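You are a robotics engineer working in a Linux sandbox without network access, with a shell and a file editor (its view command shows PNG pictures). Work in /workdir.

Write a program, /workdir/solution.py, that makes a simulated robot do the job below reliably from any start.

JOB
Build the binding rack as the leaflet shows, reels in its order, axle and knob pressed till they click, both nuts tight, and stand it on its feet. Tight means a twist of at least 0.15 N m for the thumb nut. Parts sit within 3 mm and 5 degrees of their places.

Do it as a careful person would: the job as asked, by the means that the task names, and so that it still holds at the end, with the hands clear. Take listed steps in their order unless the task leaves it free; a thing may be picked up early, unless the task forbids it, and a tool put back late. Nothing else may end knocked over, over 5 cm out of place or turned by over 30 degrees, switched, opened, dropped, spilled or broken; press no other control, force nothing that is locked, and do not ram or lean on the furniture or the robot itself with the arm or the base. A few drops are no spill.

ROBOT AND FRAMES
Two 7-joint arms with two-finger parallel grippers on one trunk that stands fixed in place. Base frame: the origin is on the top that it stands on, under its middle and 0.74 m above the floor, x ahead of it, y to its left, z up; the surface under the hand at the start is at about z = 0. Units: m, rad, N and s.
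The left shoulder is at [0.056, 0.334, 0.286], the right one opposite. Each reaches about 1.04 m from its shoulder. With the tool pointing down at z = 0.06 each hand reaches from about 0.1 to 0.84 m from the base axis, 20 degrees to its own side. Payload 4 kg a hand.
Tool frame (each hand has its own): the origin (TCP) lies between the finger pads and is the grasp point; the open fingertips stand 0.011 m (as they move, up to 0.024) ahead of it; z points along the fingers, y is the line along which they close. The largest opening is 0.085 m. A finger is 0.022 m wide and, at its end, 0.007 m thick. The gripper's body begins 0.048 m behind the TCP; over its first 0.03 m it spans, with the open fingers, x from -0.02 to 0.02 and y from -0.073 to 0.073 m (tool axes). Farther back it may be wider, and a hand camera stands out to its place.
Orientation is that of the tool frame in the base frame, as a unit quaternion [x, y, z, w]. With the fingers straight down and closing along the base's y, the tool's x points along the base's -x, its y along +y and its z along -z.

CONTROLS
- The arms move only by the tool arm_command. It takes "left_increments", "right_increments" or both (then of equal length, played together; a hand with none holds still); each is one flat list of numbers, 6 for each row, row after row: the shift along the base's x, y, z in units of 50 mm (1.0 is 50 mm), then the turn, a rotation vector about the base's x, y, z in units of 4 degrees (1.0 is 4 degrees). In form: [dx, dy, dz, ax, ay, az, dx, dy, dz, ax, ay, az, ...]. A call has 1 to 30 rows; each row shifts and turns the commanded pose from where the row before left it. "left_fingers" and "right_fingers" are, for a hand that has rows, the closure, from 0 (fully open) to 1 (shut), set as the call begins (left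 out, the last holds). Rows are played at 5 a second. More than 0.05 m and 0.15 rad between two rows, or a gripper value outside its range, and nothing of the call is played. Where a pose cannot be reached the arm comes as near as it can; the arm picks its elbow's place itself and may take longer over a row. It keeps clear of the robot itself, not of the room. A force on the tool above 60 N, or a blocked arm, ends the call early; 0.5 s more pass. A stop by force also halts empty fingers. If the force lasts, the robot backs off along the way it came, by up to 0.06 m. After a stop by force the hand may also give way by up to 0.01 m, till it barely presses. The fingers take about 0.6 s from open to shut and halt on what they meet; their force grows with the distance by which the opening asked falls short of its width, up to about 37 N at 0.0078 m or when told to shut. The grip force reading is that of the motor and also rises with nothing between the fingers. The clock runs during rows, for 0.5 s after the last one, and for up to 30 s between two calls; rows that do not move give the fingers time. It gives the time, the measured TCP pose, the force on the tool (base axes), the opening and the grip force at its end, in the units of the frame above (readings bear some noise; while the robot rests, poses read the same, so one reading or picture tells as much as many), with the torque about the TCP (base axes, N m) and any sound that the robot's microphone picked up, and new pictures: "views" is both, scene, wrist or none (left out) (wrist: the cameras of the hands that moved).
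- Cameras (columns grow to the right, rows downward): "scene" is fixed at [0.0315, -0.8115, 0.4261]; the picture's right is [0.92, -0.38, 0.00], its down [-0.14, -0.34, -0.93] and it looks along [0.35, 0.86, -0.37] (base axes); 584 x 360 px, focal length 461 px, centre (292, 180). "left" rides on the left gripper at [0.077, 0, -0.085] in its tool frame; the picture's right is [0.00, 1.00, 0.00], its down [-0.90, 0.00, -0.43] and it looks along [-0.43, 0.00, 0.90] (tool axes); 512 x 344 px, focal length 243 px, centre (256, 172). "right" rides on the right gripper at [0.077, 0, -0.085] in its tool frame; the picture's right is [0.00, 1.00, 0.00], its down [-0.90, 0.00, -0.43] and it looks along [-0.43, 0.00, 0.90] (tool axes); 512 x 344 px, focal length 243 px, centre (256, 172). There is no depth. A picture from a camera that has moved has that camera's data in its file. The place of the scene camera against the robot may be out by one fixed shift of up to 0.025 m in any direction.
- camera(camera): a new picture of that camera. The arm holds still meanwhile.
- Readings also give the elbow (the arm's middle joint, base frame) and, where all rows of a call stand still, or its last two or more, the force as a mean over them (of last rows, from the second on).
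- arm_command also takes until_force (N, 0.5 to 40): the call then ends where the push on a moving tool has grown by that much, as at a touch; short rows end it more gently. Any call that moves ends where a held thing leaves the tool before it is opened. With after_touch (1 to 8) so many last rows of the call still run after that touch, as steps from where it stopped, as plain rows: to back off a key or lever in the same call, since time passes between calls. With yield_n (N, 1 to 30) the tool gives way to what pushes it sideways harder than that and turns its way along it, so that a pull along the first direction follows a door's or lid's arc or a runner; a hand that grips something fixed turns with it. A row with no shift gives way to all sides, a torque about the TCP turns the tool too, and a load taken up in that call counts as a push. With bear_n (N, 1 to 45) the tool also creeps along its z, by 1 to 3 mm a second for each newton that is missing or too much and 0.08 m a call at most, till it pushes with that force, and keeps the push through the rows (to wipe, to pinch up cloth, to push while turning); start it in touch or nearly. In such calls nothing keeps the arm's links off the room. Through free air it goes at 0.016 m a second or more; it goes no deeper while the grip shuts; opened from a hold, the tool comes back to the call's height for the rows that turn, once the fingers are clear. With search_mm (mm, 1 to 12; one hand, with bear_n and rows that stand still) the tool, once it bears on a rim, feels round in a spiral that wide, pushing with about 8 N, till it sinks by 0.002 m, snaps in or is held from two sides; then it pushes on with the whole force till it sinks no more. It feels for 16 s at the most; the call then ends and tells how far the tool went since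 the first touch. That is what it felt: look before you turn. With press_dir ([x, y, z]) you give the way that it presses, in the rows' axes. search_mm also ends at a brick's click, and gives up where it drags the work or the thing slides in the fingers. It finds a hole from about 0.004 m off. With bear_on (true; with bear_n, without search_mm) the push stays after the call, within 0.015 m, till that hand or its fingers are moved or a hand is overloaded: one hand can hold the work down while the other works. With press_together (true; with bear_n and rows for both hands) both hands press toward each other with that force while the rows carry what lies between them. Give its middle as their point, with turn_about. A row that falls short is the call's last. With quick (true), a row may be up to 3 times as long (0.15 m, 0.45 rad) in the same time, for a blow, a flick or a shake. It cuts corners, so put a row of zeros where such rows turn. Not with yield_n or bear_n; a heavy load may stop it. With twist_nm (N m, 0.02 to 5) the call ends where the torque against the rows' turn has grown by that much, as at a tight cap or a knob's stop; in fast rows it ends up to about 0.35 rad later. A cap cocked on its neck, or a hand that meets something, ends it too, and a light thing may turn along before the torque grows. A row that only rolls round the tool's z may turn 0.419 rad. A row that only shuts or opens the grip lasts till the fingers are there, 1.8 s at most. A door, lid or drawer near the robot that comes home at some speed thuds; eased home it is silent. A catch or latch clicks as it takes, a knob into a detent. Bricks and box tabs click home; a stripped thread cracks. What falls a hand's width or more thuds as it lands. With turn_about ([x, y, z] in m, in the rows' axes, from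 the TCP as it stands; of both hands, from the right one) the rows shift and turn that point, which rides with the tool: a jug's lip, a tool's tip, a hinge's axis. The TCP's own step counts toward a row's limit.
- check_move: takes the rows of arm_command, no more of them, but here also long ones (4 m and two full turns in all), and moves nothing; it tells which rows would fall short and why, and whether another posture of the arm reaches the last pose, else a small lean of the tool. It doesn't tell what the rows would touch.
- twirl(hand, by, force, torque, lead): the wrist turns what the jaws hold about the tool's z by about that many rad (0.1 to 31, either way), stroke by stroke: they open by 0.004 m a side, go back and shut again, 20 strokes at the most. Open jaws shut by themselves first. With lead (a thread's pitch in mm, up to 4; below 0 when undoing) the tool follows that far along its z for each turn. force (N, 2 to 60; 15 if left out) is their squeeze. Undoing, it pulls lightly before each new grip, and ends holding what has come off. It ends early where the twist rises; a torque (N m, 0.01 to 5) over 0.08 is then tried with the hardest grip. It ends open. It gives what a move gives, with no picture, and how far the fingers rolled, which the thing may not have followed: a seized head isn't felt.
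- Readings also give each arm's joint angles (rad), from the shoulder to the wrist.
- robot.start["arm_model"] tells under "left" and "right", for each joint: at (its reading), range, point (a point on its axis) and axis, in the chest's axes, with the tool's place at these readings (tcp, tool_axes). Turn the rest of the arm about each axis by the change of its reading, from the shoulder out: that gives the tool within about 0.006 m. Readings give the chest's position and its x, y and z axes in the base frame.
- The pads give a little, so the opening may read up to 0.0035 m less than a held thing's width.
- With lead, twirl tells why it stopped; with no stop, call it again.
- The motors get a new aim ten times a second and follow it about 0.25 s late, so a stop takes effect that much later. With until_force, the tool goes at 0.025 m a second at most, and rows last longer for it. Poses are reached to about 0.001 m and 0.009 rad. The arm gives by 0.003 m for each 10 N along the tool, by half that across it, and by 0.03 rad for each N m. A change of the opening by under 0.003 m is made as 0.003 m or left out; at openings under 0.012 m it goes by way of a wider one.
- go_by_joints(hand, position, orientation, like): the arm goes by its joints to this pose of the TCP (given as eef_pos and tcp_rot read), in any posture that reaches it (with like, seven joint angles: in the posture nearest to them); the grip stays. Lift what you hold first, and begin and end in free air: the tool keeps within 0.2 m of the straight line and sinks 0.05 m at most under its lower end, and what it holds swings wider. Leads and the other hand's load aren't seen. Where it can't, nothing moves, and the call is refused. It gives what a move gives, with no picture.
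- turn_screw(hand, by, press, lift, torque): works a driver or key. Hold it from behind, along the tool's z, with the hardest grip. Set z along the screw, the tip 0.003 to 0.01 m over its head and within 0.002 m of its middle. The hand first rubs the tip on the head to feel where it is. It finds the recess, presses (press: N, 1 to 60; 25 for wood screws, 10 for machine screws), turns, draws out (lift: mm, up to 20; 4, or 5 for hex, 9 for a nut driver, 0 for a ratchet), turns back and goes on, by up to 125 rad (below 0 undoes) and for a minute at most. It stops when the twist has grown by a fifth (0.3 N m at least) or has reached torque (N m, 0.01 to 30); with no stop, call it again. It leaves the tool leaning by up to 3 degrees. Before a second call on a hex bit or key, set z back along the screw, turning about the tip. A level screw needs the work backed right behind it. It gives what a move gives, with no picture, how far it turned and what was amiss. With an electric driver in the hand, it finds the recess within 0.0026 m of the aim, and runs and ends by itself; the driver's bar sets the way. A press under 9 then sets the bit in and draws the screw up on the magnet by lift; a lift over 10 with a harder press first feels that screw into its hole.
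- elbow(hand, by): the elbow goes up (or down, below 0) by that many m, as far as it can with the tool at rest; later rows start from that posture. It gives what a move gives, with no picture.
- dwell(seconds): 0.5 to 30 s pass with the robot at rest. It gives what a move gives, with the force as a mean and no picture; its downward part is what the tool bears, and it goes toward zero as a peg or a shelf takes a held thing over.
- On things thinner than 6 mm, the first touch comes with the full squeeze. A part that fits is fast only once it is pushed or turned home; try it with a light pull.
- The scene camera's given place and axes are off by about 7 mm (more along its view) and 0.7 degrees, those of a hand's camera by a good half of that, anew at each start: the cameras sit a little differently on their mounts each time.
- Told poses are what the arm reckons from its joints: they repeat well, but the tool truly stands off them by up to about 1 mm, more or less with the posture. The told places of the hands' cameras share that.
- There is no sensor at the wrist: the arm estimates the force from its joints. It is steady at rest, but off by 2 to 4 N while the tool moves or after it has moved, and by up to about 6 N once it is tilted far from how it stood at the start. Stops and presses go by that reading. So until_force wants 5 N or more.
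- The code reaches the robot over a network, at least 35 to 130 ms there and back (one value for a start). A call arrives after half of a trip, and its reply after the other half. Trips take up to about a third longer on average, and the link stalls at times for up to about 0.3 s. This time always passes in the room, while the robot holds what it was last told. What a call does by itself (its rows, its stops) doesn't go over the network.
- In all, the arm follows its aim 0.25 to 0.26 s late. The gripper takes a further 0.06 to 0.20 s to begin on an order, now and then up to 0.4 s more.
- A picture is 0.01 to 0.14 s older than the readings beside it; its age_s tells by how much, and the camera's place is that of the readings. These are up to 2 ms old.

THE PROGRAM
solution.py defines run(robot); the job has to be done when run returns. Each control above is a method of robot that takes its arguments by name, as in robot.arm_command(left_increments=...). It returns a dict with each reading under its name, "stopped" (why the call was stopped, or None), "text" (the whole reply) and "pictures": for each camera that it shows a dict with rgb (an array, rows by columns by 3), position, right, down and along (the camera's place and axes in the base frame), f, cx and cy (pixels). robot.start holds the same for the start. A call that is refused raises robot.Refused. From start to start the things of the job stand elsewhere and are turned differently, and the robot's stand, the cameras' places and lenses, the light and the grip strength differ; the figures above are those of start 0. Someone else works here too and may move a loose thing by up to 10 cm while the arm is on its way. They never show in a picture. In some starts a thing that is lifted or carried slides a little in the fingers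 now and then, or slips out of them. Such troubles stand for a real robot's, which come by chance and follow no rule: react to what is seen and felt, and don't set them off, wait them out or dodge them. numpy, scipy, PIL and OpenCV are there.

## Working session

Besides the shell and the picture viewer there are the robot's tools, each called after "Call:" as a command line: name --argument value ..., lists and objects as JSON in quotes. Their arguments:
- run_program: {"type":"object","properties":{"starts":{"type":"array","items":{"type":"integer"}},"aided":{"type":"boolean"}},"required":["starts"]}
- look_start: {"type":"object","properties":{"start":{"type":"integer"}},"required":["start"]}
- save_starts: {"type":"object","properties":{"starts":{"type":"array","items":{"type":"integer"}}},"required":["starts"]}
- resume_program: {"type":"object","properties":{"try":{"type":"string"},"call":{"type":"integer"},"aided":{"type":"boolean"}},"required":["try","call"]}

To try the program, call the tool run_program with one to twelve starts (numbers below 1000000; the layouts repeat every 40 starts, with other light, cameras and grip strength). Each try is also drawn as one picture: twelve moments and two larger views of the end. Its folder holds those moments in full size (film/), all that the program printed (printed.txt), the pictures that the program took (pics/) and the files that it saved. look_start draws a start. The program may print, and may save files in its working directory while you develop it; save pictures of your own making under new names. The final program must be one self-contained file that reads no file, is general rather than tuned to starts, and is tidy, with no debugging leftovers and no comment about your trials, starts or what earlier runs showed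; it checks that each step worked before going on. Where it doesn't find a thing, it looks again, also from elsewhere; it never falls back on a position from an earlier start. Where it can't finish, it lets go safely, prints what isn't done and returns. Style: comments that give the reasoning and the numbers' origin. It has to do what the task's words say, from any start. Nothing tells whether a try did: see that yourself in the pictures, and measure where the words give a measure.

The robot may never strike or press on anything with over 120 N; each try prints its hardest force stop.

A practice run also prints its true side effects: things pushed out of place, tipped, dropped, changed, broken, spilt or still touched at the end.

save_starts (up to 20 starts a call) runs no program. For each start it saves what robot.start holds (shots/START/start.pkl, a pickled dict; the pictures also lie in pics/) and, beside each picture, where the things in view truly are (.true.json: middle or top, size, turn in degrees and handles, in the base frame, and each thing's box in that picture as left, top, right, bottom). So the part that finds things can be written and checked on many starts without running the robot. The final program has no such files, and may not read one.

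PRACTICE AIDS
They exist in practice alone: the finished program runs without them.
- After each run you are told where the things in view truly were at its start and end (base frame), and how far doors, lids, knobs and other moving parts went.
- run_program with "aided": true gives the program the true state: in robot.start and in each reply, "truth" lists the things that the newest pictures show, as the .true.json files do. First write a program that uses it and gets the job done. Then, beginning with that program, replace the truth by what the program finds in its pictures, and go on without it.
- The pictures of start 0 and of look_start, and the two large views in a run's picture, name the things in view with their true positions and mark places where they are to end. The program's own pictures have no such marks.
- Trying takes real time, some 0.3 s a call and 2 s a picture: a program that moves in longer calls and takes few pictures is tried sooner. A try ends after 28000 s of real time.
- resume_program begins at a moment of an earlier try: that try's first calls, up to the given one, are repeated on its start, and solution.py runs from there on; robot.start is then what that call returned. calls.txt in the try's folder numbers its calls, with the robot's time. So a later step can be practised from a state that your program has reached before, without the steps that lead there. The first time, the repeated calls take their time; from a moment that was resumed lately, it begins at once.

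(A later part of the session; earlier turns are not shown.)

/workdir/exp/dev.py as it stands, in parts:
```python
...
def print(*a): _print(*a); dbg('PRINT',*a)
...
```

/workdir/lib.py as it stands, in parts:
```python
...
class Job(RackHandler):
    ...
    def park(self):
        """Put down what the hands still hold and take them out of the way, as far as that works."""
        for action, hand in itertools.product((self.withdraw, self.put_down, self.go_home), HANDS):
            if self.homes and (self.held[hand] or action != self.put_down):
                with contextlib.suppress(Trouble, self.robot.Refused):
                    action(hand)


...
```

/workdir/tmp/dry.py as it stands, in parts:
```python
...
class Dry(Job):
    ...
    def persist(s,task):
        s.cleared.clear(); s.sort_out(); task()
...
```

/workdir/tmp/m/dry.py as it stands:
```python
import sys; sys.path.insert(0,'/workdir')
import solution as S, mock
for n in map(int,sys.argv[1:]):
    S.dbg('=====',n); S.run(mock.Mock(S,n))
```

```bash
cd /workdir && ls runs | tail -5 && cat runs/032_start102/dev.txt | cut -c1-260 | head -150; cat runs/032_start102/printed.txt
```

```text
031_start96
031_start97
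031_start98
031_start99
032_start102
## ckpt 813 step 17
## ckpt 813 lower 17
== bring left knob frame [0.2871 0.2859 0.202 ] [-0. -0.  1.]
  814 t1338 r2120 go_by l   [0.2876 0.2862 0.2826] F [ 0.7  1.4 -1. ] w 0.0259 dq 0.03 
    measure_hold v[816] knob None 19/1.00 18/1.00 18/1.00 18/1.00 18/1.00 18/1.00 19/0.32 18/1.00 18/1.00 22/0.27 22/0.27 18/1.00 18/1.00 18/1.00 18/1.00 moved [-0.2 -0.3  0.1] turn [-0.1  0.1  0. ] 
    measure v816 frame LOST 275/0.26 268/0.25 261/0.28 moved [0. 0. 0.] turn [0. 0. 0.] 
PRINT Mishap: the frame is no longer where it was
== find frame [0.2871 0.2859 0.    ] 2
  817 t1343 r2126 arm_c l 15  [0.2871 0.2862 0.3112] F [-0.6 -1.1 -0.1] w 0.0259  
  818 t1345 r2129 go_by l   [0.2766 0.4553 0.4501] F [ 0.6 -0.8  0.4] w 0.0259 dq 0.02 
  819 t1346 r2130 arm_c r 1 {'right_fingers': 0.0} [ 0.2366 -0.5071  0.4495] F [ 0.1 -1.1 -0.9] w 0.0851  
  820 t1350 r2133 go_by r   [ 0.4929 -0.2332  0.4399] F [ 0.2 -1.8  0.9] w 0.0851 dq 0.01 
  821 t1352 r2137 go_by r   [0.3726 0.2013 0.3136] F [-0.2 -0.9  0.4] w 0.0851 dq 0.01 
  824 t1357 r2142 go_by r   [0.2826 0.0669 0.2697] F [ 1.4 -0.9 -1.5] w 0.0851 dq 0.04 
  827 t1363 r2149 go_by r   [0.2192 0.1132 0.2941] F [ 0.7 -0.6 -1.2] w 0.0851 dq 0.03 
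  828 t1372 r2158 go_by r   [0.1922 0.2008 0.3137] F [ 0.  -0.4 -1.4] w 0.0851 dq 0.01 
    sightings v823 3 size 0.34 0.75 [0.291 0.242 0.007] t0 | 0.38 [0.312 0.216 0.007] t0 cpu 4
  831 t1377 r2169 go_by r   [0.1998 0.19   0.3013] F [-0.1 -1.3 -1.2] w 0.0851 dq 0.02 
  834 t1391 r2184 go_by r   [0.3427 0.1514 0.3006] F [ 0.  -0.7 -1.4] w 0.0851 dq 0.04 
  837 t1395 r2188 go_by r   [0.3031 0.2421 0.3189] F [ 0.3  0.  -1.4] w 0.0851 dq 0.03 
    sightings v833 3 size 0.34 0.72 [0.291 0.242 0.007] t0 cpu 5
    find -> [0.2907 0.2418 0.007 ] tilt 0  None  cpu 9
## ckpt 839 step 17
## ckpt 839 lower 17
== bring left knob frame [0.2825 0.2737 0.202 ] [-0. -0.  1.]
  840 t1403 r2203 go_by r   [ 0.4873 -0.221   0.4388] F [-0.7  1.3  0.9] w 0.0851 dq 0.03 
  841 t1406 r2206 go_by r   [ 0.2363 -0.5064  0.4496] F [ 1.3 -0.8  0.4] w 0.0851 dq 0.01 
  842 t1409 r2209 go_by l   [0.283  0.2734 0.2824] F [0.2 2.2 2.5] w 0.0259 dq 0.01 
    measure_hold v[844] knob None 18/1.00 18/1.00 18/1.00 18/1.00 18/1.00 18/1.00 19/0.11 18/1.00 18/1.00 22/0.23 21/0.24 18/1.00 18/1.00 18/1.00 18/1.00 moved [-0.1  0.2  0.1] turn [ 0.  0. -0.] 
    measure v844 frame True 249/0.66 249/0.64 249/0.65 moved [-0.8  0.2 -0. ] turn [ 0. -0.  0.] 
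  845 t1412 r2213 arm_c l 4  [0.2816 0.2745 0.2623] F [1.4 0.8 0.1] w 0.0259  
  846 t1413 r2215 arm_c l 5 {'until_force': 7.0} [0.2813 0.2732 0.2492] F [0.9 0.9 0.9] w 0.0259  
  847 t1414 r2216 arm_c l 3  [0.2814 0.2732 0.2493] F [0.9 1.  1. ] w 0.0259  
  849 t1416 r2221 arm_c l 8 {'until_force': 7.0} [0.2824 0.2739 0.2424] F [0.5 1.2 0.3] w 0.0259  ["stopped in row 4 (left hand): the force on the tool changed by as much as was asked; the commanded pose now lies on the row's line, as far along as th"]
== feel_in SHORT knob [0.2824 0.2739 0.2129] True
  850 t1418 r2227 arm_c l 6  [0.2804 0.2743 0.2404] F [1.4 0.4 2.3] w 0.0259  
    feel_in -> True [0.2805 0.2744 0.2109] cpu 0
  851 t1420 r2235 arm_c l 6 {'until_force': 7.0} [0.2807 0.2743 0.2343] F [0.9 3.1 2.5] w 0.0259  ["stopped in row 4 (left hand): the force on the tool changed by as much as was asked; the commanded pose now lies on the row's line, as far along as th"]
    lower -> knob off seat [-0.9  0.5  2.8] cpu 1
  852 t1421 r2240 arm_c l 2  [0.2808 0.2743 0.2341] F [0.2 3.4 6. ] w 0.0259  
  853 t1422 r2245 arm_c l 2  [0.2809 0.2744 0.2338] F [-1.1  3.9 10.9] w 0.0259  
  854 t1423 r2250 arm_c l 2  [0.2811 0.2743 0.2337] F [-2.1  5.1 15.5] w 0.0259  
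  855 t1424 r2256 arm_c l 2  [0.2812 0.2744 0.2336] F [-3.6  6.7 21.8] w 0.0259  
  856 t1425 r2261 arm_c l 2  [0.2812 0.2745 0.2335] F [-2.9  5.2 23.9] w 0.0259  
  857 t1426 r2267 arm_c l 2  [0.2813 0.2744 0.233 ] F [-3.2  4.2 28.7] w 0.0259  
  858 t1427 r2272 arm_c l 2  [0.2818 0.2743 0.2308] F [-2.8  3.  28.8] w 0.0255  
  859 t1428 r2277 arm_c l 2  [0.2823 0.2742 0.2277] F [-1.3  1.5 26.6] w 0.0252  
  860 t1429 r2283 arm_c l 2  [0.2823 0.2741 0.2272] F [-2.5  1.9 29.4] w 0.0252  
  861 t1430 r2290 arm_c l 2  [0.2826 0.274  0.2264] F [-3.2  3.1 32.8] w 0.0252  
  862 t1431 r2300 arm_c l 2  [0.2825 0.2739 0.2262] F [-1.8  2.9 35.7] w 0.0252  
  863 t1432 r2309 arm_c l 2  [0.2827 0.274  0.2259] F [-5.   1.9 41.5] w 0.0248  
  864 t1433 r2319 arm_c l 2  [0.2829 0.2739 0.2255] F [-6.6  2.8 47. ] w 0.0248  
  865 t1434 r2327 arm_c l 2  [0.2829 0.2738 0.2252] F [-6.1  4.6 48.9] w 0.0248  
  866 t1435 r2336 arm_c l 2  [0.2829 0.2738 0.225 ] F [-7.2  5.7 54.3] w 0.0248  
  867 t1436 r2353 arm_c l 5  [0.2816 0.2742 0.2262] F [ 1.7 -0.6  3.3] w 0.0248  
  868 t1438 r2364 arm_c l 1 {'left_fingers': 0.53} [0.2817 0.2741 0.2263] F [ 0.8  0.7 -0.1] w 0.0396  
  869 t1440 r2365 arm_c l 6  [0.2806 0.274  0.2612] F [-0.1 -0.4  1.6] w 0.0396  
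  870 t1441 r2366 arm_c l 4  [0.2831 0.2745 0.2827] F [1.1 0.6 0.9] w 0.0396  
## ckpt 870 press_home 17
  871 t1442 r2367 go_by l   [0.2816 0.274  0.3016] F [ 0.8 -0.3  1.2] w 0.0396 dq 0.02 
    measure v873 frame True 239/0.58 240/0.58 240/0.57 moved [-0.7  0.6  0. ] turn [ 0.  -0.   0.7] 
  874 t1445 r2369 arm_c l 1 {'left_fingers': 1.0} [0.2816 0.2741 0.3014] F [ 0.8 -0.3  1. ] w 0.0  
  875 t1446 r2370 arm_c l 4  [0.2796 0.2738 0.2713] F [1.3 1.5 0.6] w 0.0  
  877 t1448 r2371 arm_c l 2  [0.2808 0.2745 0.2715] F [ 1.2 -0.5  0.1] w 0.0  
  879 t1451 r2377 arm_c l 11 {'until_force': 7.0} [0.2814 0.2742 0.2484] F [-0.2  0.8  1.8] w 0.0  ["stopped in row 9 (left hand): the force on the tool changed by as much as was asked; the commanded pose now lies on the row's line, as far along as th"]
  880 t1452 r2382 arm_c l 2  [0.2815 0.2741 0.2484] F [-0.9  0.9  5.8] w 0.0  
  881 t1453 r2387 arm_c l 2  [0.2817 0.2744 0.2483] F [-1.1  0.2 10.4] w 0.0  
  882 t1454 r2392 arm_c l 2  [0.2819 0.2742 0.2482] F [-2.5  0.1 16.6] w 0.0  
  883 t1455 r2397 arm_c l 2  [0.2818 0.2742 0.2482] F [-3.5  0.6 21.2] w 0.0  
  884 t1456 r2403 arm_c l 2  [0.2819 0.2742 0.2482] F [-4.9  0.5 26.5] w 0.0  
  885 t1457 r2408 arm_c l 2  [0.2819 0.274  0.2481] F [-4.5  1.9 31.1] w 0.0  
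  886 t1458 r2414 arm_c l 2  [0.2819 0.2742 0.247 ] F [-7.3  0.5 34.7] w 0.0  ['heard: snap']
  887 t1460 r2421 arm_c l 5  [0.2814 0.2744 0.2472] F [-0.9  0.2  3.6] w 0.0  
  888 t1461 r2426 arm_c l 1 {'left_fingers': 0.94} [0.2819 0.2747 0.2476] F [0.3 0.5 4.9] w 0.0059  
  889 t1463 r2429 arm_c l 7  [0.2807 0.2744 0.3007] F [0.6 0.4 0.7] w 0.0059  
  890 t1464 r2430 arm_c l 3  [0.2816 0.2738 0.3009] F [ 0.6  0.7 -0.1] w 0.0059  
PRINT Counter({'snap': 2})
real 2430 s, cpu 12 s
Mishap: the frame is no longer where it was
Counter({'snap': 2})
```

```bash
cd /workdir && cat src/k_job.py
```

```text
# ---------------------------------------------------------------------------------- the job
STACK = [('spacer', SPACER_SEATS[0])] + [
    step for k in range(4) for step in (('reel', REEL_SEATS[k]), ('spacer', SPACER_SEATS[k + 1]))]
STEPS = ([('axle', AXLE_SEAT)] + STACK + [('sleeve', seat) for seat in SLEEVE_SEATS]
         + [('cheek', CHEEK_SEAT)] + [('nut', seat) for seat in NUT_SEATS] + [('knob', KNOB_SEAT)])
THREAD = 0.019           # length of a rod's thread, at whose end a part can rest on the shank
# How far over its seat a part may stop and be let go. A nut sinks 6 mm before its thread
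# catches. The cheek has to be past the rods' shoulders, 8 mm over its seat.
SLACK = {'axle': 0.008, 'cheek': 0.004, 'nut': 0.0102, 'knob': 0.007}
# Where else over its seat a part can come to rest on its shaft.
PERCHES = {'nut': (0.003, 0.0065), 'knob': (0.002,), 'axle': (0.003,)}
# How hard a push fit is pressed while it is held. At about 27 N it slides between the pads,
# and then the palm pushes the axle on; the knob is better finished with the fingertips.
PRESS_IN_GRIP = {'axle': 50, 'knob': 27}
TRIES = 10


class Job(RackHandler):
    def __init__(self, robot):
        super().__init__(robot)
        self.done = 0            # how many steps are finished
        self.tight = set()       # the nuts that have been tightened
        self.cleared = set()     # things that were moved out of the way for the task at hand

    @property
    def push_fits(self):
        return [part for part in self.frame.riders if part.kind in PRESS_IN_GRIP]

    def place_for(self, step):
        kind, seat = STEPS[step]
        return Place(self.frame, seat, AXLE_STUB if kind == 'axle' else TIP_Z - seat.p[2], SLACK.get(kind, 0.008))

    def parts_for(self, step):
        kind, seat = STEPS[step]
        colour = self.order[REEL_SEATS.index(seat)] if kind == 'reel' else None
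        return [part for part in self.all(kind) if part.colour == colour and part not in self.frame.riders[:step]]

    def likely_places(self, thing):
        """Where a lost thing may well be, as (carrier or None, seat).

        The rack lies or stands; a part may have slid down its shaft or back into the holder.
        """
        if thing is self.frame:
            degrees = np.degrees(np.arccos(np.clip(thing.pose.R[2, 2], -1, 1)))
            poses = [tipped(thing.pose, end - degrees) for end in (0, 90)]
            return [(None, pose.raised(z - pose.p[2])) for pose, z in zip(poses, (0, -FOOT))]
        seats = [(place.carrier, place.seat) for place in self.holder_places(thing)]
        if self.done < len(STEPS) and thing in self.parts_for(self.done):
            seat = STEPS[self.done][1]
            seats += [(self.frame, seat.raised(dz)) for dz in (0, *PERCHES.get(thing.kind, ()))]
            if thing.kind in ('sleeve', 'cheek'):
                seats += [(self.frame, Pose(flat(seat.p) + (TIP_Z - THREAD) * Z))]
        unmoved = [(thing.carrier, thing.seat)] if thing.carrier or thing.pose.p[2] < 0.002 else []
        return unmoved + [(carrier, seat) for carrier, seat in seats
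                          if np.hypot(*(carrier.pose.at(seat.p) - thing.pose.p)[:2]) < 0.1]

    def find_lost(self):
        """Find what is astray, carriers first. One search may show that more is missing."""
        for _ in self.things:
            lost = [thing for thing in self.things if thing.lost]
            if not lost:
                return
            thing = max(lost, key=lambda thing: len(thing.riders))
            self.find(thing, self.likely_places(thing))
        raise Trouble('things keep going astray')

    def spare_places(self, thing, hold, opening):
        """Yield places to be rid of a part that is held like this.

        It is to stand on the bench, or else to lie there so that it can be taken up for its
        seat, or to go back into the holder. Failing all that, it goes down just as it sits
        in the fingers. A few mm are left for fingertips that reach past it.
        """
        def on_bench(attitudes, yaws):
            return [Place(None, spot @ lying(0.004 * Z, np.radians(yaw)) @ attitude, slack=0.03)
                    for spot, attitude, yaw in itertools.product(spots, attitudes, yaws)]

        kind, spots, tool = thing.kind, self.free_poses(thing)[:8], Pose(R=tool_axes(0))
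        if kind != 'axle':
            yield from on_bench([Pose(), flipped(Pose(), thing)][:1 if kind in ('knob', 'cheek') else 2], [0])
        if kind != 'cheek':
            yield from self.handiest(thing, on_bench(resting_poses(kind, True)[:1], range(0, 360, 30)))
        yield from self.holder_places(thing)
        lowest = min(box_corners(tool @ pose, half)[:, 2].min() for pose, half in hand_boxes(opening) + thing.boxes(hold))
        yield from on_bench([tool.raised(-lowest) @ hold], range(0, 360, 120))

    def handiest(self, thing, places):
        """Of places for a part to lie in, those from which it can be brought to its seat, the best first."""
        seat = self.place_for(next(k for k in range(self.done, len(STEPS)) if thing in self.parts_for(k)))
        with supposing(thing, places[0].seat):
            usable = [(put.cost, hand, grip) for hand, grip in itertools.product(HANDS, grips(thing, (38, 48)))
                      for put in self.put_ways(hand, thing, grip.pose.inverse(), grip.opening, seat)[:1]]
        costs = {}
        for place, (cost, hand, grip) in itertools.product(places, usable):
            with supposing(thing, place.seat):
                for way in self.take_ways(hand, thing, grip)[:1]:
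                    costs[place] = min(costs.get(place, np.inf), cost + way.cost)
        # If it has been laid down before to no avail, the next best place gets its turn.
        return np.roll(sorted(costs, key=costs.get), min(0, 1 - thing.rescues))

    def put_down(self, hand):
        """Get rid of the held part, and see how it comes to lie."""
        thing = self.held[hand]
        load = thing, self.hold[hand], thing.gripped + SPARE_OPENING
        self.go_home(other(hand))
        place = next((place for place in self.spare_places(*load) if self.reach(self.put_ways(hand, *load, place)[:2])), None)
        if place:
            self.lower(hand, place)
        else:
            # With no way to anywhere better, it is set on whatever is under it.
            top = self.pose(hand)
            self.way_out[hand] = load[2], top.p[2], top
            self.move(hand, top.raised(-top.p[2]), step=0.005, touch=TOUCH)
            place = Place(None, thing.pose)
        self.let_go(hand, place)
        if not place.carrier:
            self.find(thing)

    def rescue(self, thing):
        """Take a part out of an awkward spot, and put it in the open; False if no grip serves."""
        thing.rescues += 1
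        touching = {t.carrier or t for t in self.things
                    if t is not thing and t.kind != 'leaflet' and room_taken(thing, [t], 0.005)}
        hand = self.fetch((thing, way) for way in self.rescue_ways(thing))
        if hand:
            # What it was caught on may have come along for a bit.
            view = self.look(hand)
            for near in touching:
                self.measure(view, near)
            self.put_down(hand)
        return bool(hand)

    def relocate(self, thing, poses, wanted):
        """Move a thing to the first of these poses that it can get to and where wanted() holds."""
        for pose in poses:
            place = Place(None, pose)
            if thing is self.frame:
                ways = self.shifts(pose)
            else:
                ways = list(itertools.islice(self.plans([thing], place), 2))
            with supposing(thing, pose):
                if not (ways and wanted()):
                    continue
            if thing is self.frame:
                if self.move_rack(ways):
                    return True
            elif hand := self.fetch(ways):
                self.lower(hand, place)
                self.let_go(hand, place)
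                return True
        return False

    def make_room(self, wanted, things):
        """Move one of these things, or of their neighbours, to where wanted() holds.

        Grips with room to spare come first. If no single move does it, a neighbour is
        cleared away to give the next try more room.
        """
        def helps(thing, pose):
            with supposing(thing, pose):
                return wanted()

        def spots(thing):
            return self.free_poses(thing)[:60 if thing.kind in BOARDS else 6]

        neighbours = self.neighbours(things)
        culprits = things[:1] + [thing for thing in neighbours if helps(thing, Pose((-2, 0, 0)))]
        if (any(self.relocate(thing, spots(thing), wanted) for thing in culprits)
                or any(thing is not self.frame and any(helps(thing, pose) for pose in spots(thing)[:2])
                       and self.rescue(thing) for thing in culprits)
                or any(self.relocate(thing, spots(thing), wanted) for thing in things[1:])):
            return
        for thing in neighbours:
            away = [pose for pose in self.free_poses(thing)
                    if all(np.linalg.norm(pose.p - near.middle) > 0.25 for near in things)]
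            if thing not in self.cleared and self.relocate(thing, away[:6], lambda: True):
                return self.cleared.add(thing)
        raise NoRoom(things)

    def workable(self):
        """Whether, with the frame where it is, a hand gets to each seat and to both nuts with ease."""
        before = [(thing, thing.carrier, thing.seat) for thing in self.things if thing.carrier is not self.frame]
        try:
            for step in range(self.done, len(STEPS)):
                place, part = self.place_for(step), self.parts_for(step)[0]
                part.put_on(self.frame, place.seat)
                if part.kind == 'nut':
                    costs = (cost - 1 for cost, *_ in self.screw_plans(part))
                else:
                    costs = (way.cost for grip in grips(part, USUAL_LEANS.get(part.kind, (38, 0))) for hand in HANDS
                             for way in self.put_ways(hand, part, grip.pose.inverse(), grip.opening, place))
                if not any(cost < EASY for cost in costs):
                    return False
            return True
        finally:
            for thing, carrier, seat in before:
                thing.put_on(carrier, seat)

    def neighbours(self, things):
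        """The loose things near these, the nearest first."""
        loose = {t: min(np.linalg.norm(flat(t.middle - thing.middle)) for thing in things) for t in self.things
                 if t.carrier is None and t.kind not in ('leaflet', 'holder', 'axle') and t not in things}
        return sorted((t for t in loose if loose[t] < 0.3), key=loose.get)

    def install(self):
        """Put the next part on."""
        place, parts = self.place_for(self.done), self.parts_for(self.done)
        if any(part.carrier is self.frame and part.seat.distance(place.seat)[0] < place.slack for part in parts):
            return
        hand = next((hand for hand in HANDS if self.held[hand] in parts), None)
        for _ in range(5):
            hand = hand or self.fetch(self.plans(parts, place))
            if hand:
                part = self.held[hand]
                part.turned = 0.0
                self.lower(hand, place)
                if part.kind in PRESS_IN_GRIP:
                    self.press(hand, len(self.push_fits) + 1, PRESS_IN_GRIP[part.kind])
                return self.let_go(hand, place)
            self.make_room(lambda: any(self.plans(parts, place)),
                           [part for part in parts if part.carrier is None][:1] + [self.frame])
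        raise Trouble(f'the {parts[0].name} cannot be taken as its seat requires')

    def press_home(self):
        """If a push fit has not clicked, or has come out again, press on the topmost one with shut fingertips."""
        wanted, part = len(self.push_fits), self.push_fits[-1]
        if self.clicks >= wanted:
            return
        top = part.pose.at((0, 0, part.height)) + (finger_reach(0) + 0.025) * Z
        ways = []
        for hand in HANDS:
            poses = [Pose(top, tool_axes(side)) for side in np.radians(np.arange(0, 360, 30))]
            ways += self.ways(hand, [(0, [pose.raised(0.03), pose.raised(-0.025)], None) for pose in poses],
                              opening=0.0, mate=self.frame, others=self.at_home(other(hand)))
        for way in sorted(ways, key=lambda way: way.cost)[:6]:
            hand = way.hand
            self.go_home(other(hand))
            if self.reach([way]):
                self.measure(self.look(hand), self.frame)
                self.set_opening(hand, 0)
                self.way_out[hand] = 0, way.poses[0].p[2], way.poses[0]
                self.settle(hand, Pose(flat(part.pose.p) + top[2] * Z, way.poses[0].R))
                touched = self.move(hand, self.pose(hand).raised(-0.032), step=0.004, touch=TOUCH)
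                if touched:
                    self.press(hand, wanted)
                # Short of home it stands at least 2 mm higher. If it is down, its click went unheard.
                if self.clicks < wanted and not (touched and self.pose(hand).p[2] < top[2] - 0.024):
                    part.lost = True
                    raise Trouble(f'the {part.name} did not click')
                self.heard['snap'] += wanted - self.clicks
                self.withdraw(hand)
                return
        raise Trouble(f'no free way leads to the top of the {part.name}')

    def tighten(self, nut):
        for _ in range(3):
            if self.screw(nut, self.screw_plans(nut)):
                return
            self.make_room(lambda: self.screw_plans(nut), [self.frame])
        raise Trouble('the hands find no room to tighten a nut')

    def step(self):
        """Put the next part on, and make it fast if it is one of those. The last step stands the rack up."""
        if self.done == len(STEPS):
            self.stand_up()
        else:
            self.install()
            part = self.frame.riders[self.done]
            if part.kind == 'nut' and part not in self.tight:
                self.tighten(part)
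                self.tight.add(part)
            self.press_home()
        self.done += 1

    def stand_up(self):
        """Tip the rack onto its feet, first turning it to where an arm can do that with ease."""
        for limit in EASY * np.array([1, 1.5, 2, 3]):
            if self.frame.fallen:
                return
            self.press_home()
            if self.move_rack(self.tippings(limit)):
                return
            with contextlib.suppress(NoRoom):
                self.make_room(lambda: self.tippings(limit), [self.frame])
        raise Trouble('the hands find no room to stand the rack up')

    def sort_out(self):
        """Make a fresh start: hands out of close quarters and empty, all things found and in the open."""
        for hand in sorted(HANDS, key=lambda hand: -self.pose(hand).p[2]):
            self.withdraw(hand)
        self.find_lost()
        self.done = min(self.done, len(self.frame.riders))
        # The part that is due gets a second try before it is put down and taken anew.
        due = self.parts_for(self.done) if len(self.frame.riders) == self.done < len(STEPS) else []
        for hand, thing in self.held.items():
            if thing and (thing not in due or thing.mishaps > 1):
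                self.put_down(hand)
        for thing in self.things:
            if thing.askew and not any(self.held.values()):
                self.rescue(thing)

    def persist(self, task):
        """Do a task; after each mishap sort things out and go at it again."""
        self.cleared.clear()
        tries = 0
        while tries < TRIES:
            try:
                self.sort_out()
                return task()
            except (Trouble, self.robot.Refused) as mishap:
                print('Mishap:', mishap)
                tries += 1
                self.mishaps += 1
                for thing in filter(None, self.held.values()):
                    thing.mishaps += not self.frame.lost
                if isinstance(mishap, NoRoom):
                    # Only if things lie otherwise than thought can planning again help.
                    tries += 3
                    for thing in mishap.things:
                        thing.lost = True
        raise Trouble('that did not get better with more tries')

    def prepare(self):
        """While the frame is bare and easy to carry, move it if it lies badly for the work to come."""
        for _ in range(4):
            if self.workable():
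                return
            with contextlib.suppress(NoRoom):
                self.make_room(self.workable, [self.frame])

    def build(self):
        self.persist(self.prepare)
        while self.done <= len(STEPS):
            self.persist(self.step)

    def park(self):
        """Put down what the hands still hold and take them out of the way, as far as that works."""
        for action, hand in itertools.product((self.withdraw, self.put_down, self.go_home), HANDS):
            if self.homes and (self.held[hand] or action != self.put_down):
                with contextlib.suppress(Trouble, self.robot.Refused):
                    action(hand)


def run(robot):
    job = Job(robot)
    try:
        job.survey()
        job.build()
    except (Trouble, robot.Refused) as mishap:
        left = [kind for kind, _ in STEPS[job.done:]]
        print(f'Stopped: {mishap}. Not done:', ', '.join(left + ['standing the rack up']))
    else:
        print('The rack is built and stands on its feet.' if job.clicks >= len(job.push_fits) else
              'The rack stands on its feet. Not done: the knob or the axle has come out again.')
    job.park()
```

```bash
cd /workdir && cat resume.sh exp/k50.py; ls exp; cat tmp/dry.py
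```

```text
#!/bin/bash
# usage: resume.sh RUN CALL [experiment.py]
python - "$1" "$2" <<'P' > tmp/state.py
import sys,zlib,base64
print('_STATE=(%s,%r)'%(sys.argv[2],base64.b64encode(zlib.compress(open('runs/%s/ck_%s.pkl'%(sys.argv[1],sys.argv[2]),'rb').read()))))
P
./build.sh exp/dev.py tmp/state.py $3
PRESS_IN_GRIP['knob']=50
def experiment(job,extra): job.persist(job.step); print(job.heard)
base.py
cal.py
dev.py
drop.py
e1.py
e2.py
e20.py
e21.py
e22.py
e3.py
e30.py
e4.py
e5.py
e6.py
k50.py
kin.py
nut.py
slip.py
slipC.py
x.py
x1.py
from off import *
import sys
class Dry(Job):
    log=[]
    def look(s,h): return None
    def measure(s,v,t): return True
    def measure_hold(s,v,h): pass
    def call(s,c,**k):
        s.reading=getattr(s.robot,c)(**k)
        for h,t in s.held.items():
            if t is not None: t.pose=s.pose(h)@s.hold[h]
        return None
    def close_on(s,h,t,g,o=0): s.set_opening(h,g.width); t.gripped=g.width
    def move(s,h,goal,step=0.02,touch=None):
        if touch and s.held[h] is not None and s.held[h].kind=='frame': goal=goal.raised(0.004)
        super().move(h,goal,step); 
        q=s.joints(h)
        if not s.arms[h].within(q*0.98): s.log.append('LIMIT %s'%q.round(2))
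        return False
    def lower(s,h,pl):
        s.bring(h,pl); s.move(h,s.tool_for(h,pl.pose).raised(pl.rise+0.018)); s.move(h,s.tool_for(h,pl.pose))
    def find(s,t,pl=()): t.pose=t.pose.raised(-0.004); t.lost=t.askew=False; s.log.append('found%s'%('-fallen'*int(t.fallen)))
    def rescue(s,t): s.log.append('RESCUE('); r=super().rescue(t); s.log.append('%s)'%r); return r
    def press(s,h): return True
    def press_home(s,p): pass
    def turn_tight(s,h,n,at,stroke,hold): s.log.append('turn %s %.1f'%(h[0],stroke))
    def take(s,t,w): s.log.append('%s:%s%.0f/%.1f'%(t.kind[:2],w.hand[0],np.degrees(w.tag.lean),w.cost)); super().take(t,w)
    def reach_round(s,w): s.log.append('RACK:%s%.0f/%.1f[%d]@%.2f,%.2f,%.0f'%(w.hand[0],np.degrees(w.tag.lean),w.cost,len(w.poses),*s.frame.pose.p[:2],np.degrees(s.frame.pose.yaw))); super().reach_round(w)
    def make_room(s,w,th):
        c=time.process_time(); s.log.append('ROOM(%s'%th[0].name)
        try: super().make_room(w,th)
        finally: s.log.append('%.0fs)'%(time.process_time()-c))
    def persist(s,task):
        s.cleared.clear(); s.sort_out(); task()
if __name__=='__main__':
  for s in map(int,sys.argv[1:]):
    J=world(s,Dry); J.log=[]; c=time.process_time()
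    try: J.build(); r='OK'
    except Trouble as e: r='FAIL %s'%e
    print(s,r,'cpu %.0f t %.0f'%(time.process_time()-c,J.reading['t']),' '.join(J.log),flush=True)
```

```bash
cd /workdir && sed -i 's/def press(s,h): return True/def press(s,h,*a): return True/; s/def press_home(s,p): pass/def press_home(s): pass/' tmp/dry.py && cat > exp/k27.py <<'E'
def experiment(job,extra):
    job.persist(job.step); print(job.heard)
    job.persist(job.step); print(job.heard); job.park()
E
./resume.sh 031_start102 813 exp/k27.py; cat src/i_handle.py
```

```text
# ----------------------------------------------------------------------- taking and placing
# How far above a thing's underside the fingertips end. The axle is held so deep that the
# palm is right over its end, and can push it.
GRIP_LOW = {'spacer': 0.0018, 'reel': 0.005, 'sleeve': 0.060, 'nut': 0.003, 'knob': 0.005,
            'axle': 0.143, 'frame': 0.0025, 'cheek': 0.0025}
# Leans of the hand in degrees, first the usual ones. At 38 the wrist clears the shaft while
# the camera, underneath, still clears the bench. Below 0 the camera is on top.
USUAL_LEANS = {'axle': (0,), 'cheek': (0, 25, -25), 'nut': (0, 38), 'knob': (0, 38)}
MORE_LEANS = (48, 28, 18, 9, -12, -25, -40, -60)
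SPARE_OPENING = 0.014
EASY = 1.5       # a way that costs more comes close to things or to the joints' ends


class Grip:
    """One way for the fingers to hold a thing: the tool's pose in the thing's own frame.

    The upright through point runs through the middle of the pads' square ends.
    """

    def __init__(self, kind, lean, point=(0, 0, 0), side=0, width=None, low=None):
        self.lean, self.width = np.radians(lean), width or 2 * TURNED[kind][0]
        R = tool_axes(np.radians(side), self.lean)
        height = (low or GRIP_LOW[kind]) + FINGER_HALF * (np.cos(self.lean) + abs(np.sin(self.lean)))
        self.pose = Pose(point + height * Z - R[:, 2] * (finger_reach(self.width) - FINGER_HALF), R)
        self.opening = self.width + SPARE_OPENING


def grips(thing, leans):
    """Round parts are taken across; the cheek across its stem, or across one end of its bar."""
    if thing.kind == 'cheek':
        stem = [((0, -0.035, 0), side, 2 * STEM_HALF) for side in (90, -90)]
        bar = [((x, RODS[0, 1], 0), side, BAR_TOP - FOOT) for x in (-0.038, 0.038) for side in (0, 180)]
        return [Grip('cheek', lean, *place) for lean in leans for place in stem + bar]
    if not thing.fallen:
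        return [Grip(thing.kind, lean) for lean in leans]
    # On a fallen part the pads' corners (16 mm from their middle) have to stay off the bench.
    # That leaves a flat ring little pad, unless they reach past its underside.
    point = max(0, 0.0172 - resting_poses(thing.kind, True)[0].at(thing.height / 2 * Z)[2]) * X
    low = {'spacer': -0.003, 'nut': -0.002, 'knob': 0.001, 'axle': 0.1}.get(thing.kind)
    return [Grip(thing.kind, lean, point, low=low) for lean in leans if lean > 30]


def rescue_grips(thing):
    """(cost, grip) for a part however it lies: the fingers close level, with little to spare."""
    if thing.kind == 'cheek':
        return [(abs(grip.lean), grip) for grip in grips(thing, (0, 25, -25, 45, -45))]
    (radius, height, _), axis = TURNED[thing.kind], thing.pose.R[:, 2]
    tilt, along, long = np.hypot(*axis[:2]), np.degrees(heading(axis)), height > 0.05
    # The pads close within 20 degrees of square to its axis or, on its faces, of along it.
    sides = [(along + side, 2 * radius) for side in range(0, 360, 10)
             if tilt * abs(np.sin(np.radians(side))) < (0.1 if long else 0.34)]
    sides += [(along + side, height) for side in (90, -90) if tilt > 0.94 and not long]
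    depth = radius if long and tilt > 0.5 else radius * tilt + height / 2 * abs(axis[2])
    # The fingertips go past its middle or, if it is about upright, at least 5 mm past its top.
    # The axle is so thin that they had better go past its underside.
    lows = [(0, max(0.002, depth - FINGER_HALF)), (0.8, depth + height / 2 - 0.005 - 0.015 * long)]
    if tilt > 0.34:
        lows = [(0, -0.005), (0.3, -0.0002), (0.8, 0.0013)] if thing.kind == 'axle' else lows[:1]
    found = []
    for (side, width), lean, shift, (cost, low) in itertools.product(
            sides, (0, 18, -18, 35, -35, 50, -50, -65), (0, 0.5, -0.5, 1, -1), lows):
        offset = shift * (min(0.4 * height, 0.065) * axis if long else 0.008 * level(np.radians(side)))
        grip = Grip(thing.kind, lean, thing.middle + offset - depth * Z, side, width, low)
        grip.pose, grip.opening = thing.pose.inverse() @ grip.pose, width + 0.008
        # It can be stood upright afterwards only if the fingers point partly along its axis.
        skew, lengthwise = abs(grip.pose.R[2, 1]), -grip.pose.R[2, 2]
        lengthwise = {'axle': 1, 'knob': lengthwise}.get(thing.kind, abs(lengthwise))
        found.append((cost + 0.5 * abs(grip.lean) + 0.2 * abs(shift) + 12 * np.linalg.norm(offset)
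                      + 3 * min(skew, 1 - skew) + 1.5 * (lengthwise < 0.5) + 4 * max(0, -lengthwise), grip))
    return found


def approaches(at):
    """(cost, poses) that lead to a grip, through a pose to look from and one just over it.

    Under something, or close by it, a leaning hand can also come in at a slant.
    """
    near, nearer = at.raised(0.045), at.raised(0.012)
    return [(0, [near.moved(0.085 * Z + 0.05 * backward(at)), near, at]),
            (0.6, [nearer.moved(-0.12 * at.R[:, 2]), nearer, at])][:1 + (at.R[2, 2] > -0.9)]


def spins(kind):
    """The turns about its axis that leave a thing as it is."""
    return [lying(0 * Z, yaw) for yaw in np.radians(np.arange(0, 360, 15) if kind in TURNED else [0])]


def backward(tool):
    """The level part of the way from the fingers to the wrist."""
    return flat(-tool.R[:, 2])


class Place:
    """Where a part is to go: a seat on a carrier, or (None) a pose on the bench.

    rise is how far over that seat it meets the shaft or hole that it goes onto. It is
    there once it has come down to within slack of the seat.
    """

    def __init__(self, carrier, seat, rise=0.0, slack=0.008):
        self.carrier, self.seat, self.rise, self.slack = carrier, seat, rise, slack

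    @property
    def pose(self):
        return self.carrier.pose @ self.seat if self.carrier else self.seat


class Handler(Lookout):
    """Takes parts up and puts them down, looking before each touch."""

    def take_ways(self, hand, thing, grip):
        """Ways to a grip on a part, from any side that is as good as another."""
        alike = [thing.pose @ spin for spin in spins(thing.kind)]
        if thing.fallen:
            alike = [thing.pose] + [flipped(thing.pose, thing)] * (thing.kind not in ONE_WAY)
        options = [(cost, poses, grip) for pose in alike
                   for cost, poses in approaches(pose @ grip.pose)[:1 if thing.carrier else 2]]
        return self.ways(hand, options, opening=grip.opening, load=(thing, grip.pose.inverse()),
                         mate=thing.carrier, others=self.at_home(other(hand)))

    def put_ways(self, hand, thing, hold, opening, place):
        """Ways through a pose to look from, one over the place, and the place itself."""
        options = []
        for spin in spins(thing.kind):
            at = place.pose @ spin @ hold.inverse()
            near = at.raised(place.rise + 0.018)
            # Fingers that do not close level would let a part roll off the lower one.
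            options += [(cost + 5 * abs(at.R[2, 1]), [near.moved(0.02 * Z + back * backward(at)), near, at], None)
                        for cost, back in ((0, 0.12), (0.5, 0.03)) if at.R[2, 2] < -0.3]
        return self.ways(hand, options, opening=opening, load=(thing, hold), mate=place.carrier,
                         others=self.at_home(other(hand)))

    def leads_to(self, way):
        """Whether a path leads to the start of a way, with both arms setting out from home."""
        room = self.room(way.hand, way.tag.opening, others=self.at_home(other(way.hand)) + (0, 0, 0, 0.02))
        return room.path(self.homes[way.hand].q, way.q, self.mishaps) is not None

    def plans(self, parts, place):
        """Yield (part, way to take it) for grips that also serve at the place, the best first."""
        for leans in (USUAL_LEANS.get(parts[0].kind, (38, 0)), MORE_LEANS):
            ranked, puts = [], {}
            for hand, part in itertools.product(HANDS, parts):
                for k, grip in enumerate(grips(part, leans)):
                    key = hand, k, part.fallen
                    if key not in puts:
                        puts[key] = self.put_ways(hand, part, grip.pose.inverse(), grip.opening, place)
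                    ranked += [(puts[key][0].cost + way.cost + abs(grip.lean) + part.fallen + 0.3 * rank, part, way)
                               for rank, way in enumerate(puts[key] and self.take_ways(hand, part, grip)[:3])]
            for _, part, way in sorted(ranked, key=lambda entry: entry[0])[:8]:
                if self.leads_to(way):
                    yield part, way

    def approach(self, way):
        """Bring an empty hand to the start of a way, with the other one out of the way; False if it cannot."""
        self.go_home(other(way.hand))
        self.set_opening(way.hand, way.tag.opening)
        if self.travel(way.hand, way.q):
            return True
        self.go_home(way.hand)
        return self.travel(way.hand, way.q)

    def fetch(self, plans):
        """Take a part by the first plan that the arm can follow; gives the hand, or None."""
        for part, way in plans:
            if self.approach(way):
                self.take(part, way)
                return way.hand
        return None

    def take(self, thing, way):
        hand, grip, expected, middle = way.hand, way.tag, thing.pose, thing.middle
        self.way_out[hand] = grip.opening, way.poses[1].p[2], way.poses[0]
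        for stage in (1, 2):
            self.measure(self.look(hand), thing)
            if np.linalg.norm(thing.middle - middle) > 0.012:
                raise Trouble(f'the {thing.name} has been moved')
            # A round part has a heading worth following only once it has fallen over.
            pose = thing.pose if thing.kind in BOARDS or thing.fallen else expected.moved(thing.middle - middle)
            _, near, at = (pose @ expected.inverse() @ planned for planned in way.poses)
            self.move(hand, near if stage == 1 else at.raised(0.012))
        if self.move(hand, at, step=0.004, touch=TOUCH + 3):
            thing.lost = True
            raise Trouble(f'the fingers met something at the {thing.name}')
        self.settle(hand, at)
        self.close_on(hand, thing, grip)
        thing.put_on(None, at @ grip.pose.inverse())
        thing.askew, thing.mishaps = False, 0
        self.held[hand], self.hold[hand] = thing, self.pose(hand).inverse() @ thing.pose
        self.withdraw(hand)

    def close_on(self, hand, thing, grip, opening=0):
        self.set_opening(hand, opening)
        thing.gripped = self.opening(hand)
        if not -0.004 < thing.gripped - grip.width < 0.003:
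            # A nut that is a turn or more down its thread can only stray with the frame.
            (thing.carrier if thing.turned > 2 * np.pi else thing).lost = True
            raise Trouble(f'the fingers did not close on the {thing.name}')

    def tool_for(self, hand, target):
        """The tool's pose, nearest to how it stands, that has the held thing at a target."""
        thing = self.held[hand]
        R = swing(thing.pose.R[:, 2], target.R[:, 2]) @ thing.pose.R if thing.kind in TURNED else target.R
        return Pose(target.p, R) @ self.hold[hand].inverse()

    def bring(self, hand, place):
        """Carry the held part to where it can be lowered onto a place, and measure both."""
        thing = self.held[hand]
        opening = thing.gripped + SPARE_OPENING
        self.go_home(other(hand))
        for _ in range(3):
            hold, target = self.hold[hand], place.pose
            way = self.reach(self.put_ways(hand, thing, hold, opening, place))
            if not way:
                raise Trouble(f'no free way leads to the place for the {thing.name}')
            view = self.look(hand)
            # The hand's own camera looks along the axle, and cannot tell well if that has swung between the pads.
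            swings = thing.kind == 'axle' and (thing.mishaps or hold.R[2, 2] > -0.95)
            self.measure_hold([view] + (self.side_views(hand) if swings else []), hand)
            if place.carrier:
                self.measure(view, place.carrier)
            # The way holds good for small changes only.
            changes = np.array([hold.distance(self.hold[hand]), target.distance(place.pose)])
            if (changes < (0.005, 0.06)).all():
                break
        # The axle reaches so far up between the fingers that they have to rise more to be clear of it.
        self.way_out[hand] = opening, way.poses[1].p[2], way.poses[0].raised(0.035 * (thing.kind == 'axle'))

    def lower(self, hand, place):
        """Lower the held part onto a place until it rests there, feeling for the way in."""
        self.bring(hand, place)
        thing, target = self.held[hand], place.pose
        at, clicks = self.tool_for(hand, target), self.clicks
        self.move(hand, at.raised(place.rise + 0.018))
        if not (self.clicks > clicks or self.move(hand, at.raised(place.rise + 0.005), step=0.005, touch=TOUCH)):
            self.settle(hand, at.raised(place.rise + 0.005), self.hold[hand].p)
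        for _ in range(6):
            down = thing.pose.p[2] - target.p[2] + place.slack + 0.002
            touched = self.clicks > clicks or self.move(hand, self.pose(hand).raised(-down), step=0.005, touch=TOUCH)
            short = thing.pose.p[2] - target.p[2]
            if not touched and short < 0.001 - place.slack:
                break
            # A part that has slid down in the fingers can click home sooner than expected.
            if short < place.slack or self.clicks > clicks:
                return
            if not place.rise or short > place.rise + 0.01:
                # Nothing should be there, and the force reading can deceive: back off and try again.
                self.move(hand, self.pose(hand).raised(0.004))
            elif not self.feel_in(hand, short > place.rise - 0.006):
                break
        raise Trouble(f'the {thing.name} does not come to rest in its place')

    def feel_in(self, hand, on_top):
        """Hop the held part about on the rim that stopped it; tells whether it sank in.

        The doubt about the hole is a cloud of guesses. A miss discounts those near it, and
        the next hop aims where most are left. On top of a shaft the doubt is 1 to 2 mm, most
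        along the camera's heading, and the bore's play takes the shaft from 0.8 mm off.
        Farther down, at the shoulder under a rod's thread, there is less of both.
        """
        thing = self.held[hand]
        rim, yaw = thing.middle, thing.pose.yaw
        # The cheek's turn counts by how far it moves its holes.
        lever = RODS[1, 0] if thing.kind == 'cheek' else 0.0
        spread, catch = ((0.0016, 0.001, 0.013 * lever), 0.0008) if on_top else ((0.0007, 0.0007, 0.008 * lever), 0.0005)
        guesses = lying(0 * Z, self.pose(hand).yaw).at(np.random.default_rng(0).normal(size=(1500, 3)) * spread)
        near, odds = np.linalg.norm(guesses[:, None] - guesses, axis=2) < catch, np.ones(len(guesses))
        for hop in range(24):
            here = flat(thing.middle - rim) + wrap(thing.pose.yaw - yaw) * lever * Z
            odds[np.linalg.norm(guesses - here, axis=1) < catch] *= 0.1
            change = guesses[(near @ odds).argmax()] - here
            spin = change[2] / lever * Z if lever else 0 * Z
            shift = flat(change) + np.cross(spin, self.pose(hand).p - thing.middle)
            # Aiming 2.5 mm under the rim presses on it with some 6 N.
            rows = np.outer([0.004 if hop else 0.0015, 0.002, 0, -0.004, -0.002, 0], [0, 0, 1, 0, 0, 0])
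            rows[1] += [*shift, *spin]
            stopped = self.rows(hand, rows)
            self.check_hold(hand)
            if stopped or thing.middle[2] < rim[2] - 0.0014:
                return not stopped
            # A part that creeps up in the fingers has not sunk.
            rim[2] = min(rim[2], thing.middle[2] + 0.0004)
        return False

    def let_go(self, hand, place):
        thing = self.held[hand]
        self.held[hand] = None
        thing.put_on(place.carrier, place.seat)
        thuds = self.heard['thud']
        self.withdraw(hand)
        if self.heard['thud'] > thuds:
            thing.lost = True
            raise Trouble(f'the {thing.name} fell when it was let go')

    def free_poses(self, thing):
        """Empty places for a thing in the part of the bench that is easy to work on, the best first."""
        others = np.vstack([self.fixtures, spheres_of(
            t for t in self.things if t is not thing and t.carrier is not thing and not t.lost)])
        others = others[others[:, 2] < TIP_Z + 0.05]
        yaws = np.radians(np.arange(0, 360, 45)) if thing.kind in BOARDS else [0]
        middle, own = flat(thing.pose.local(thing.middle)), own_balls(thing.kind)[::3]
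        ranked = []
        for spot, yaw in itertools.product(plane_grid(np.arange(0.2, 0.5, 0.04),
                                                      np.arange(-0.3, 0.4, 0.05)).reshape(-1, 3), yaws):
            pose = lying(spot, yaw) @ Pose(-middle)
            apart = np.linalg.norm(pose.at(own[:, :3])[:, None, :2] - others[:, :2], axis=2)
            gap = min((apart - own[:, 3:] - others[:, 3]).min(), (self.corner - spot[:2]).min() - 0.1)
            if gap > 0.015:
                # Room round it counts most; the frame should not be moved far either.
                effort = np.dot(thing.pose.distance(pose), (1, 0.04)) * (thing.kind == 'frame')
                ranked.append((np.linalg.norm(spot - (0.33, 0.03, 0)) - 3 * min(gap, 0.09) + effort, pose))
        poses = []
        for _, pose in sorted(ranked, key=lambda entry: entry[0]):
            if all(np.dot(pose.distance(better), (1, 0.1)) > 0.06 for better in poses):
                poses.append(pose)
        return poses

    def holder_places(self, thing):
        """The empty places in the holder that would take this part."""
        holder = self.all('holder')[0]
        return [Place(holder, seat, AXLE_STUB if kind == 'axle' else PEG_TOP - HOLDER_H, 0.006)
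                for kind, seat in HOLDER_SEATS
                if kind == thing.kind and all(rider.seat.distance(seat)[0] > 0.01 for rider in holder.riders)]

    def rescue_ways(self, thing):
        """Yield ways to any grip at all on a part, about the best first.

        There are thousands of grips, so they are ranked by the hand's room alone and planned in batches.
        """
        rooms = {hand: dict(mate=thing, snug=True, others=self.at_home(other(hand))) for hand in HANDS}
        choice, ranked, dice = rescue_grips(thing), [], np.random.default_rng(thing.rescues)
        for opening in {grip.opening for _, grip in choice}:
            some = [(cost, grip, thing.pose @ grip.pose) for cost, grip in choice if grip.opening == opening]
            gaps = self.room('left', opening, **rooms['left']).line_clearance(*sample_lines([[at] for *_, at in some]))
            # After a try that failed, chance makes for another grip.
            ranked += [(cost + dice.uniform(0, 0.3 * min(thing.rescues - 1, 3)), gap, grip, at)
                       for (cost, grip, at), gap in zip(some, gaps) if gap > 0]
        ranked.sort(key=lambda entry: entry[0] + Room.tightness(entry[1]))
        for first in range(0, len(ranked), 100):
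            batch, ways = ranked[first:first + 100], []
            for hand, opening in itertools.product(HANDS, {grip.opening for _, _, grip, _ in batch}):
                ways += self.ways(hand, [(cost + more, poses, grip) for cost, _, grip, at in batch
                                         if grip.opening == opening for more, poses in approaches(at)],
                                  opening=opening, **rooms[hand])
            yield from filter(self.leads_to, sorted(ways, key=lambda way: way.cost)[:4])
```

Call:
resume_program --try "031_start102" --call 813 --aided true

```text
start 102: the program ran to its end; ended at 1528 s after 110 calls; force stops 0; side effects: none; picture: runs/033_start102/film.png
truly, at the start (base frame, m): rack frame middle [0.249, 0.266, 0.107], turned -36.0 degrees; spacer ring middle [0.425, -0.104, 0.005], turned 49.0 degrees; binding reel middle [0.445, -0.444, 0.015], turned -39.0 degrees; spacer ring middle [0.3, -0.096, 0.005], turned 67.0 degrees; binding reel middle [0.197, -0.378, 0.015], turned -9.0 degrees; spacer ring middle [0.257, -0.251, 0.005], turned -172.0 degrees; binding reel middle [0.027, -0.207, 0.015], turned -87.0 degrees; spacer ring middle [0.386, 0.101, 0.005], turned -61.0 degrees; binding reel middle [0.109, -0.045, 0.015], turned 179.0 degrees; spacer ring middle [0.303, -0.428, 0.005], turned 56.0 degrees; rail sleeve middle [0.425, 0.332, 0.06], turned -77.0 degrees; rail sleeve middle [0.436, 0.284, 0.06], turned -77.0 degrees; rail sleeve middle [0.447, 0.235, 0.06], turned -77.0 degrees; rail sleeve middle [0.458, 0.186, 0.06], turned -77.0 degrees; end cheek middle [0.253, 0.062, 0.007], turned -157.0 degrees; reel axle middle [0.413, 0.384, 0.11], turned -77.0 degrees
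truly, at the end (base frame, m): 
Mishap: the frame is no longer where it was
Counter({'snap': 2})
Counter({'snap': 2})
```

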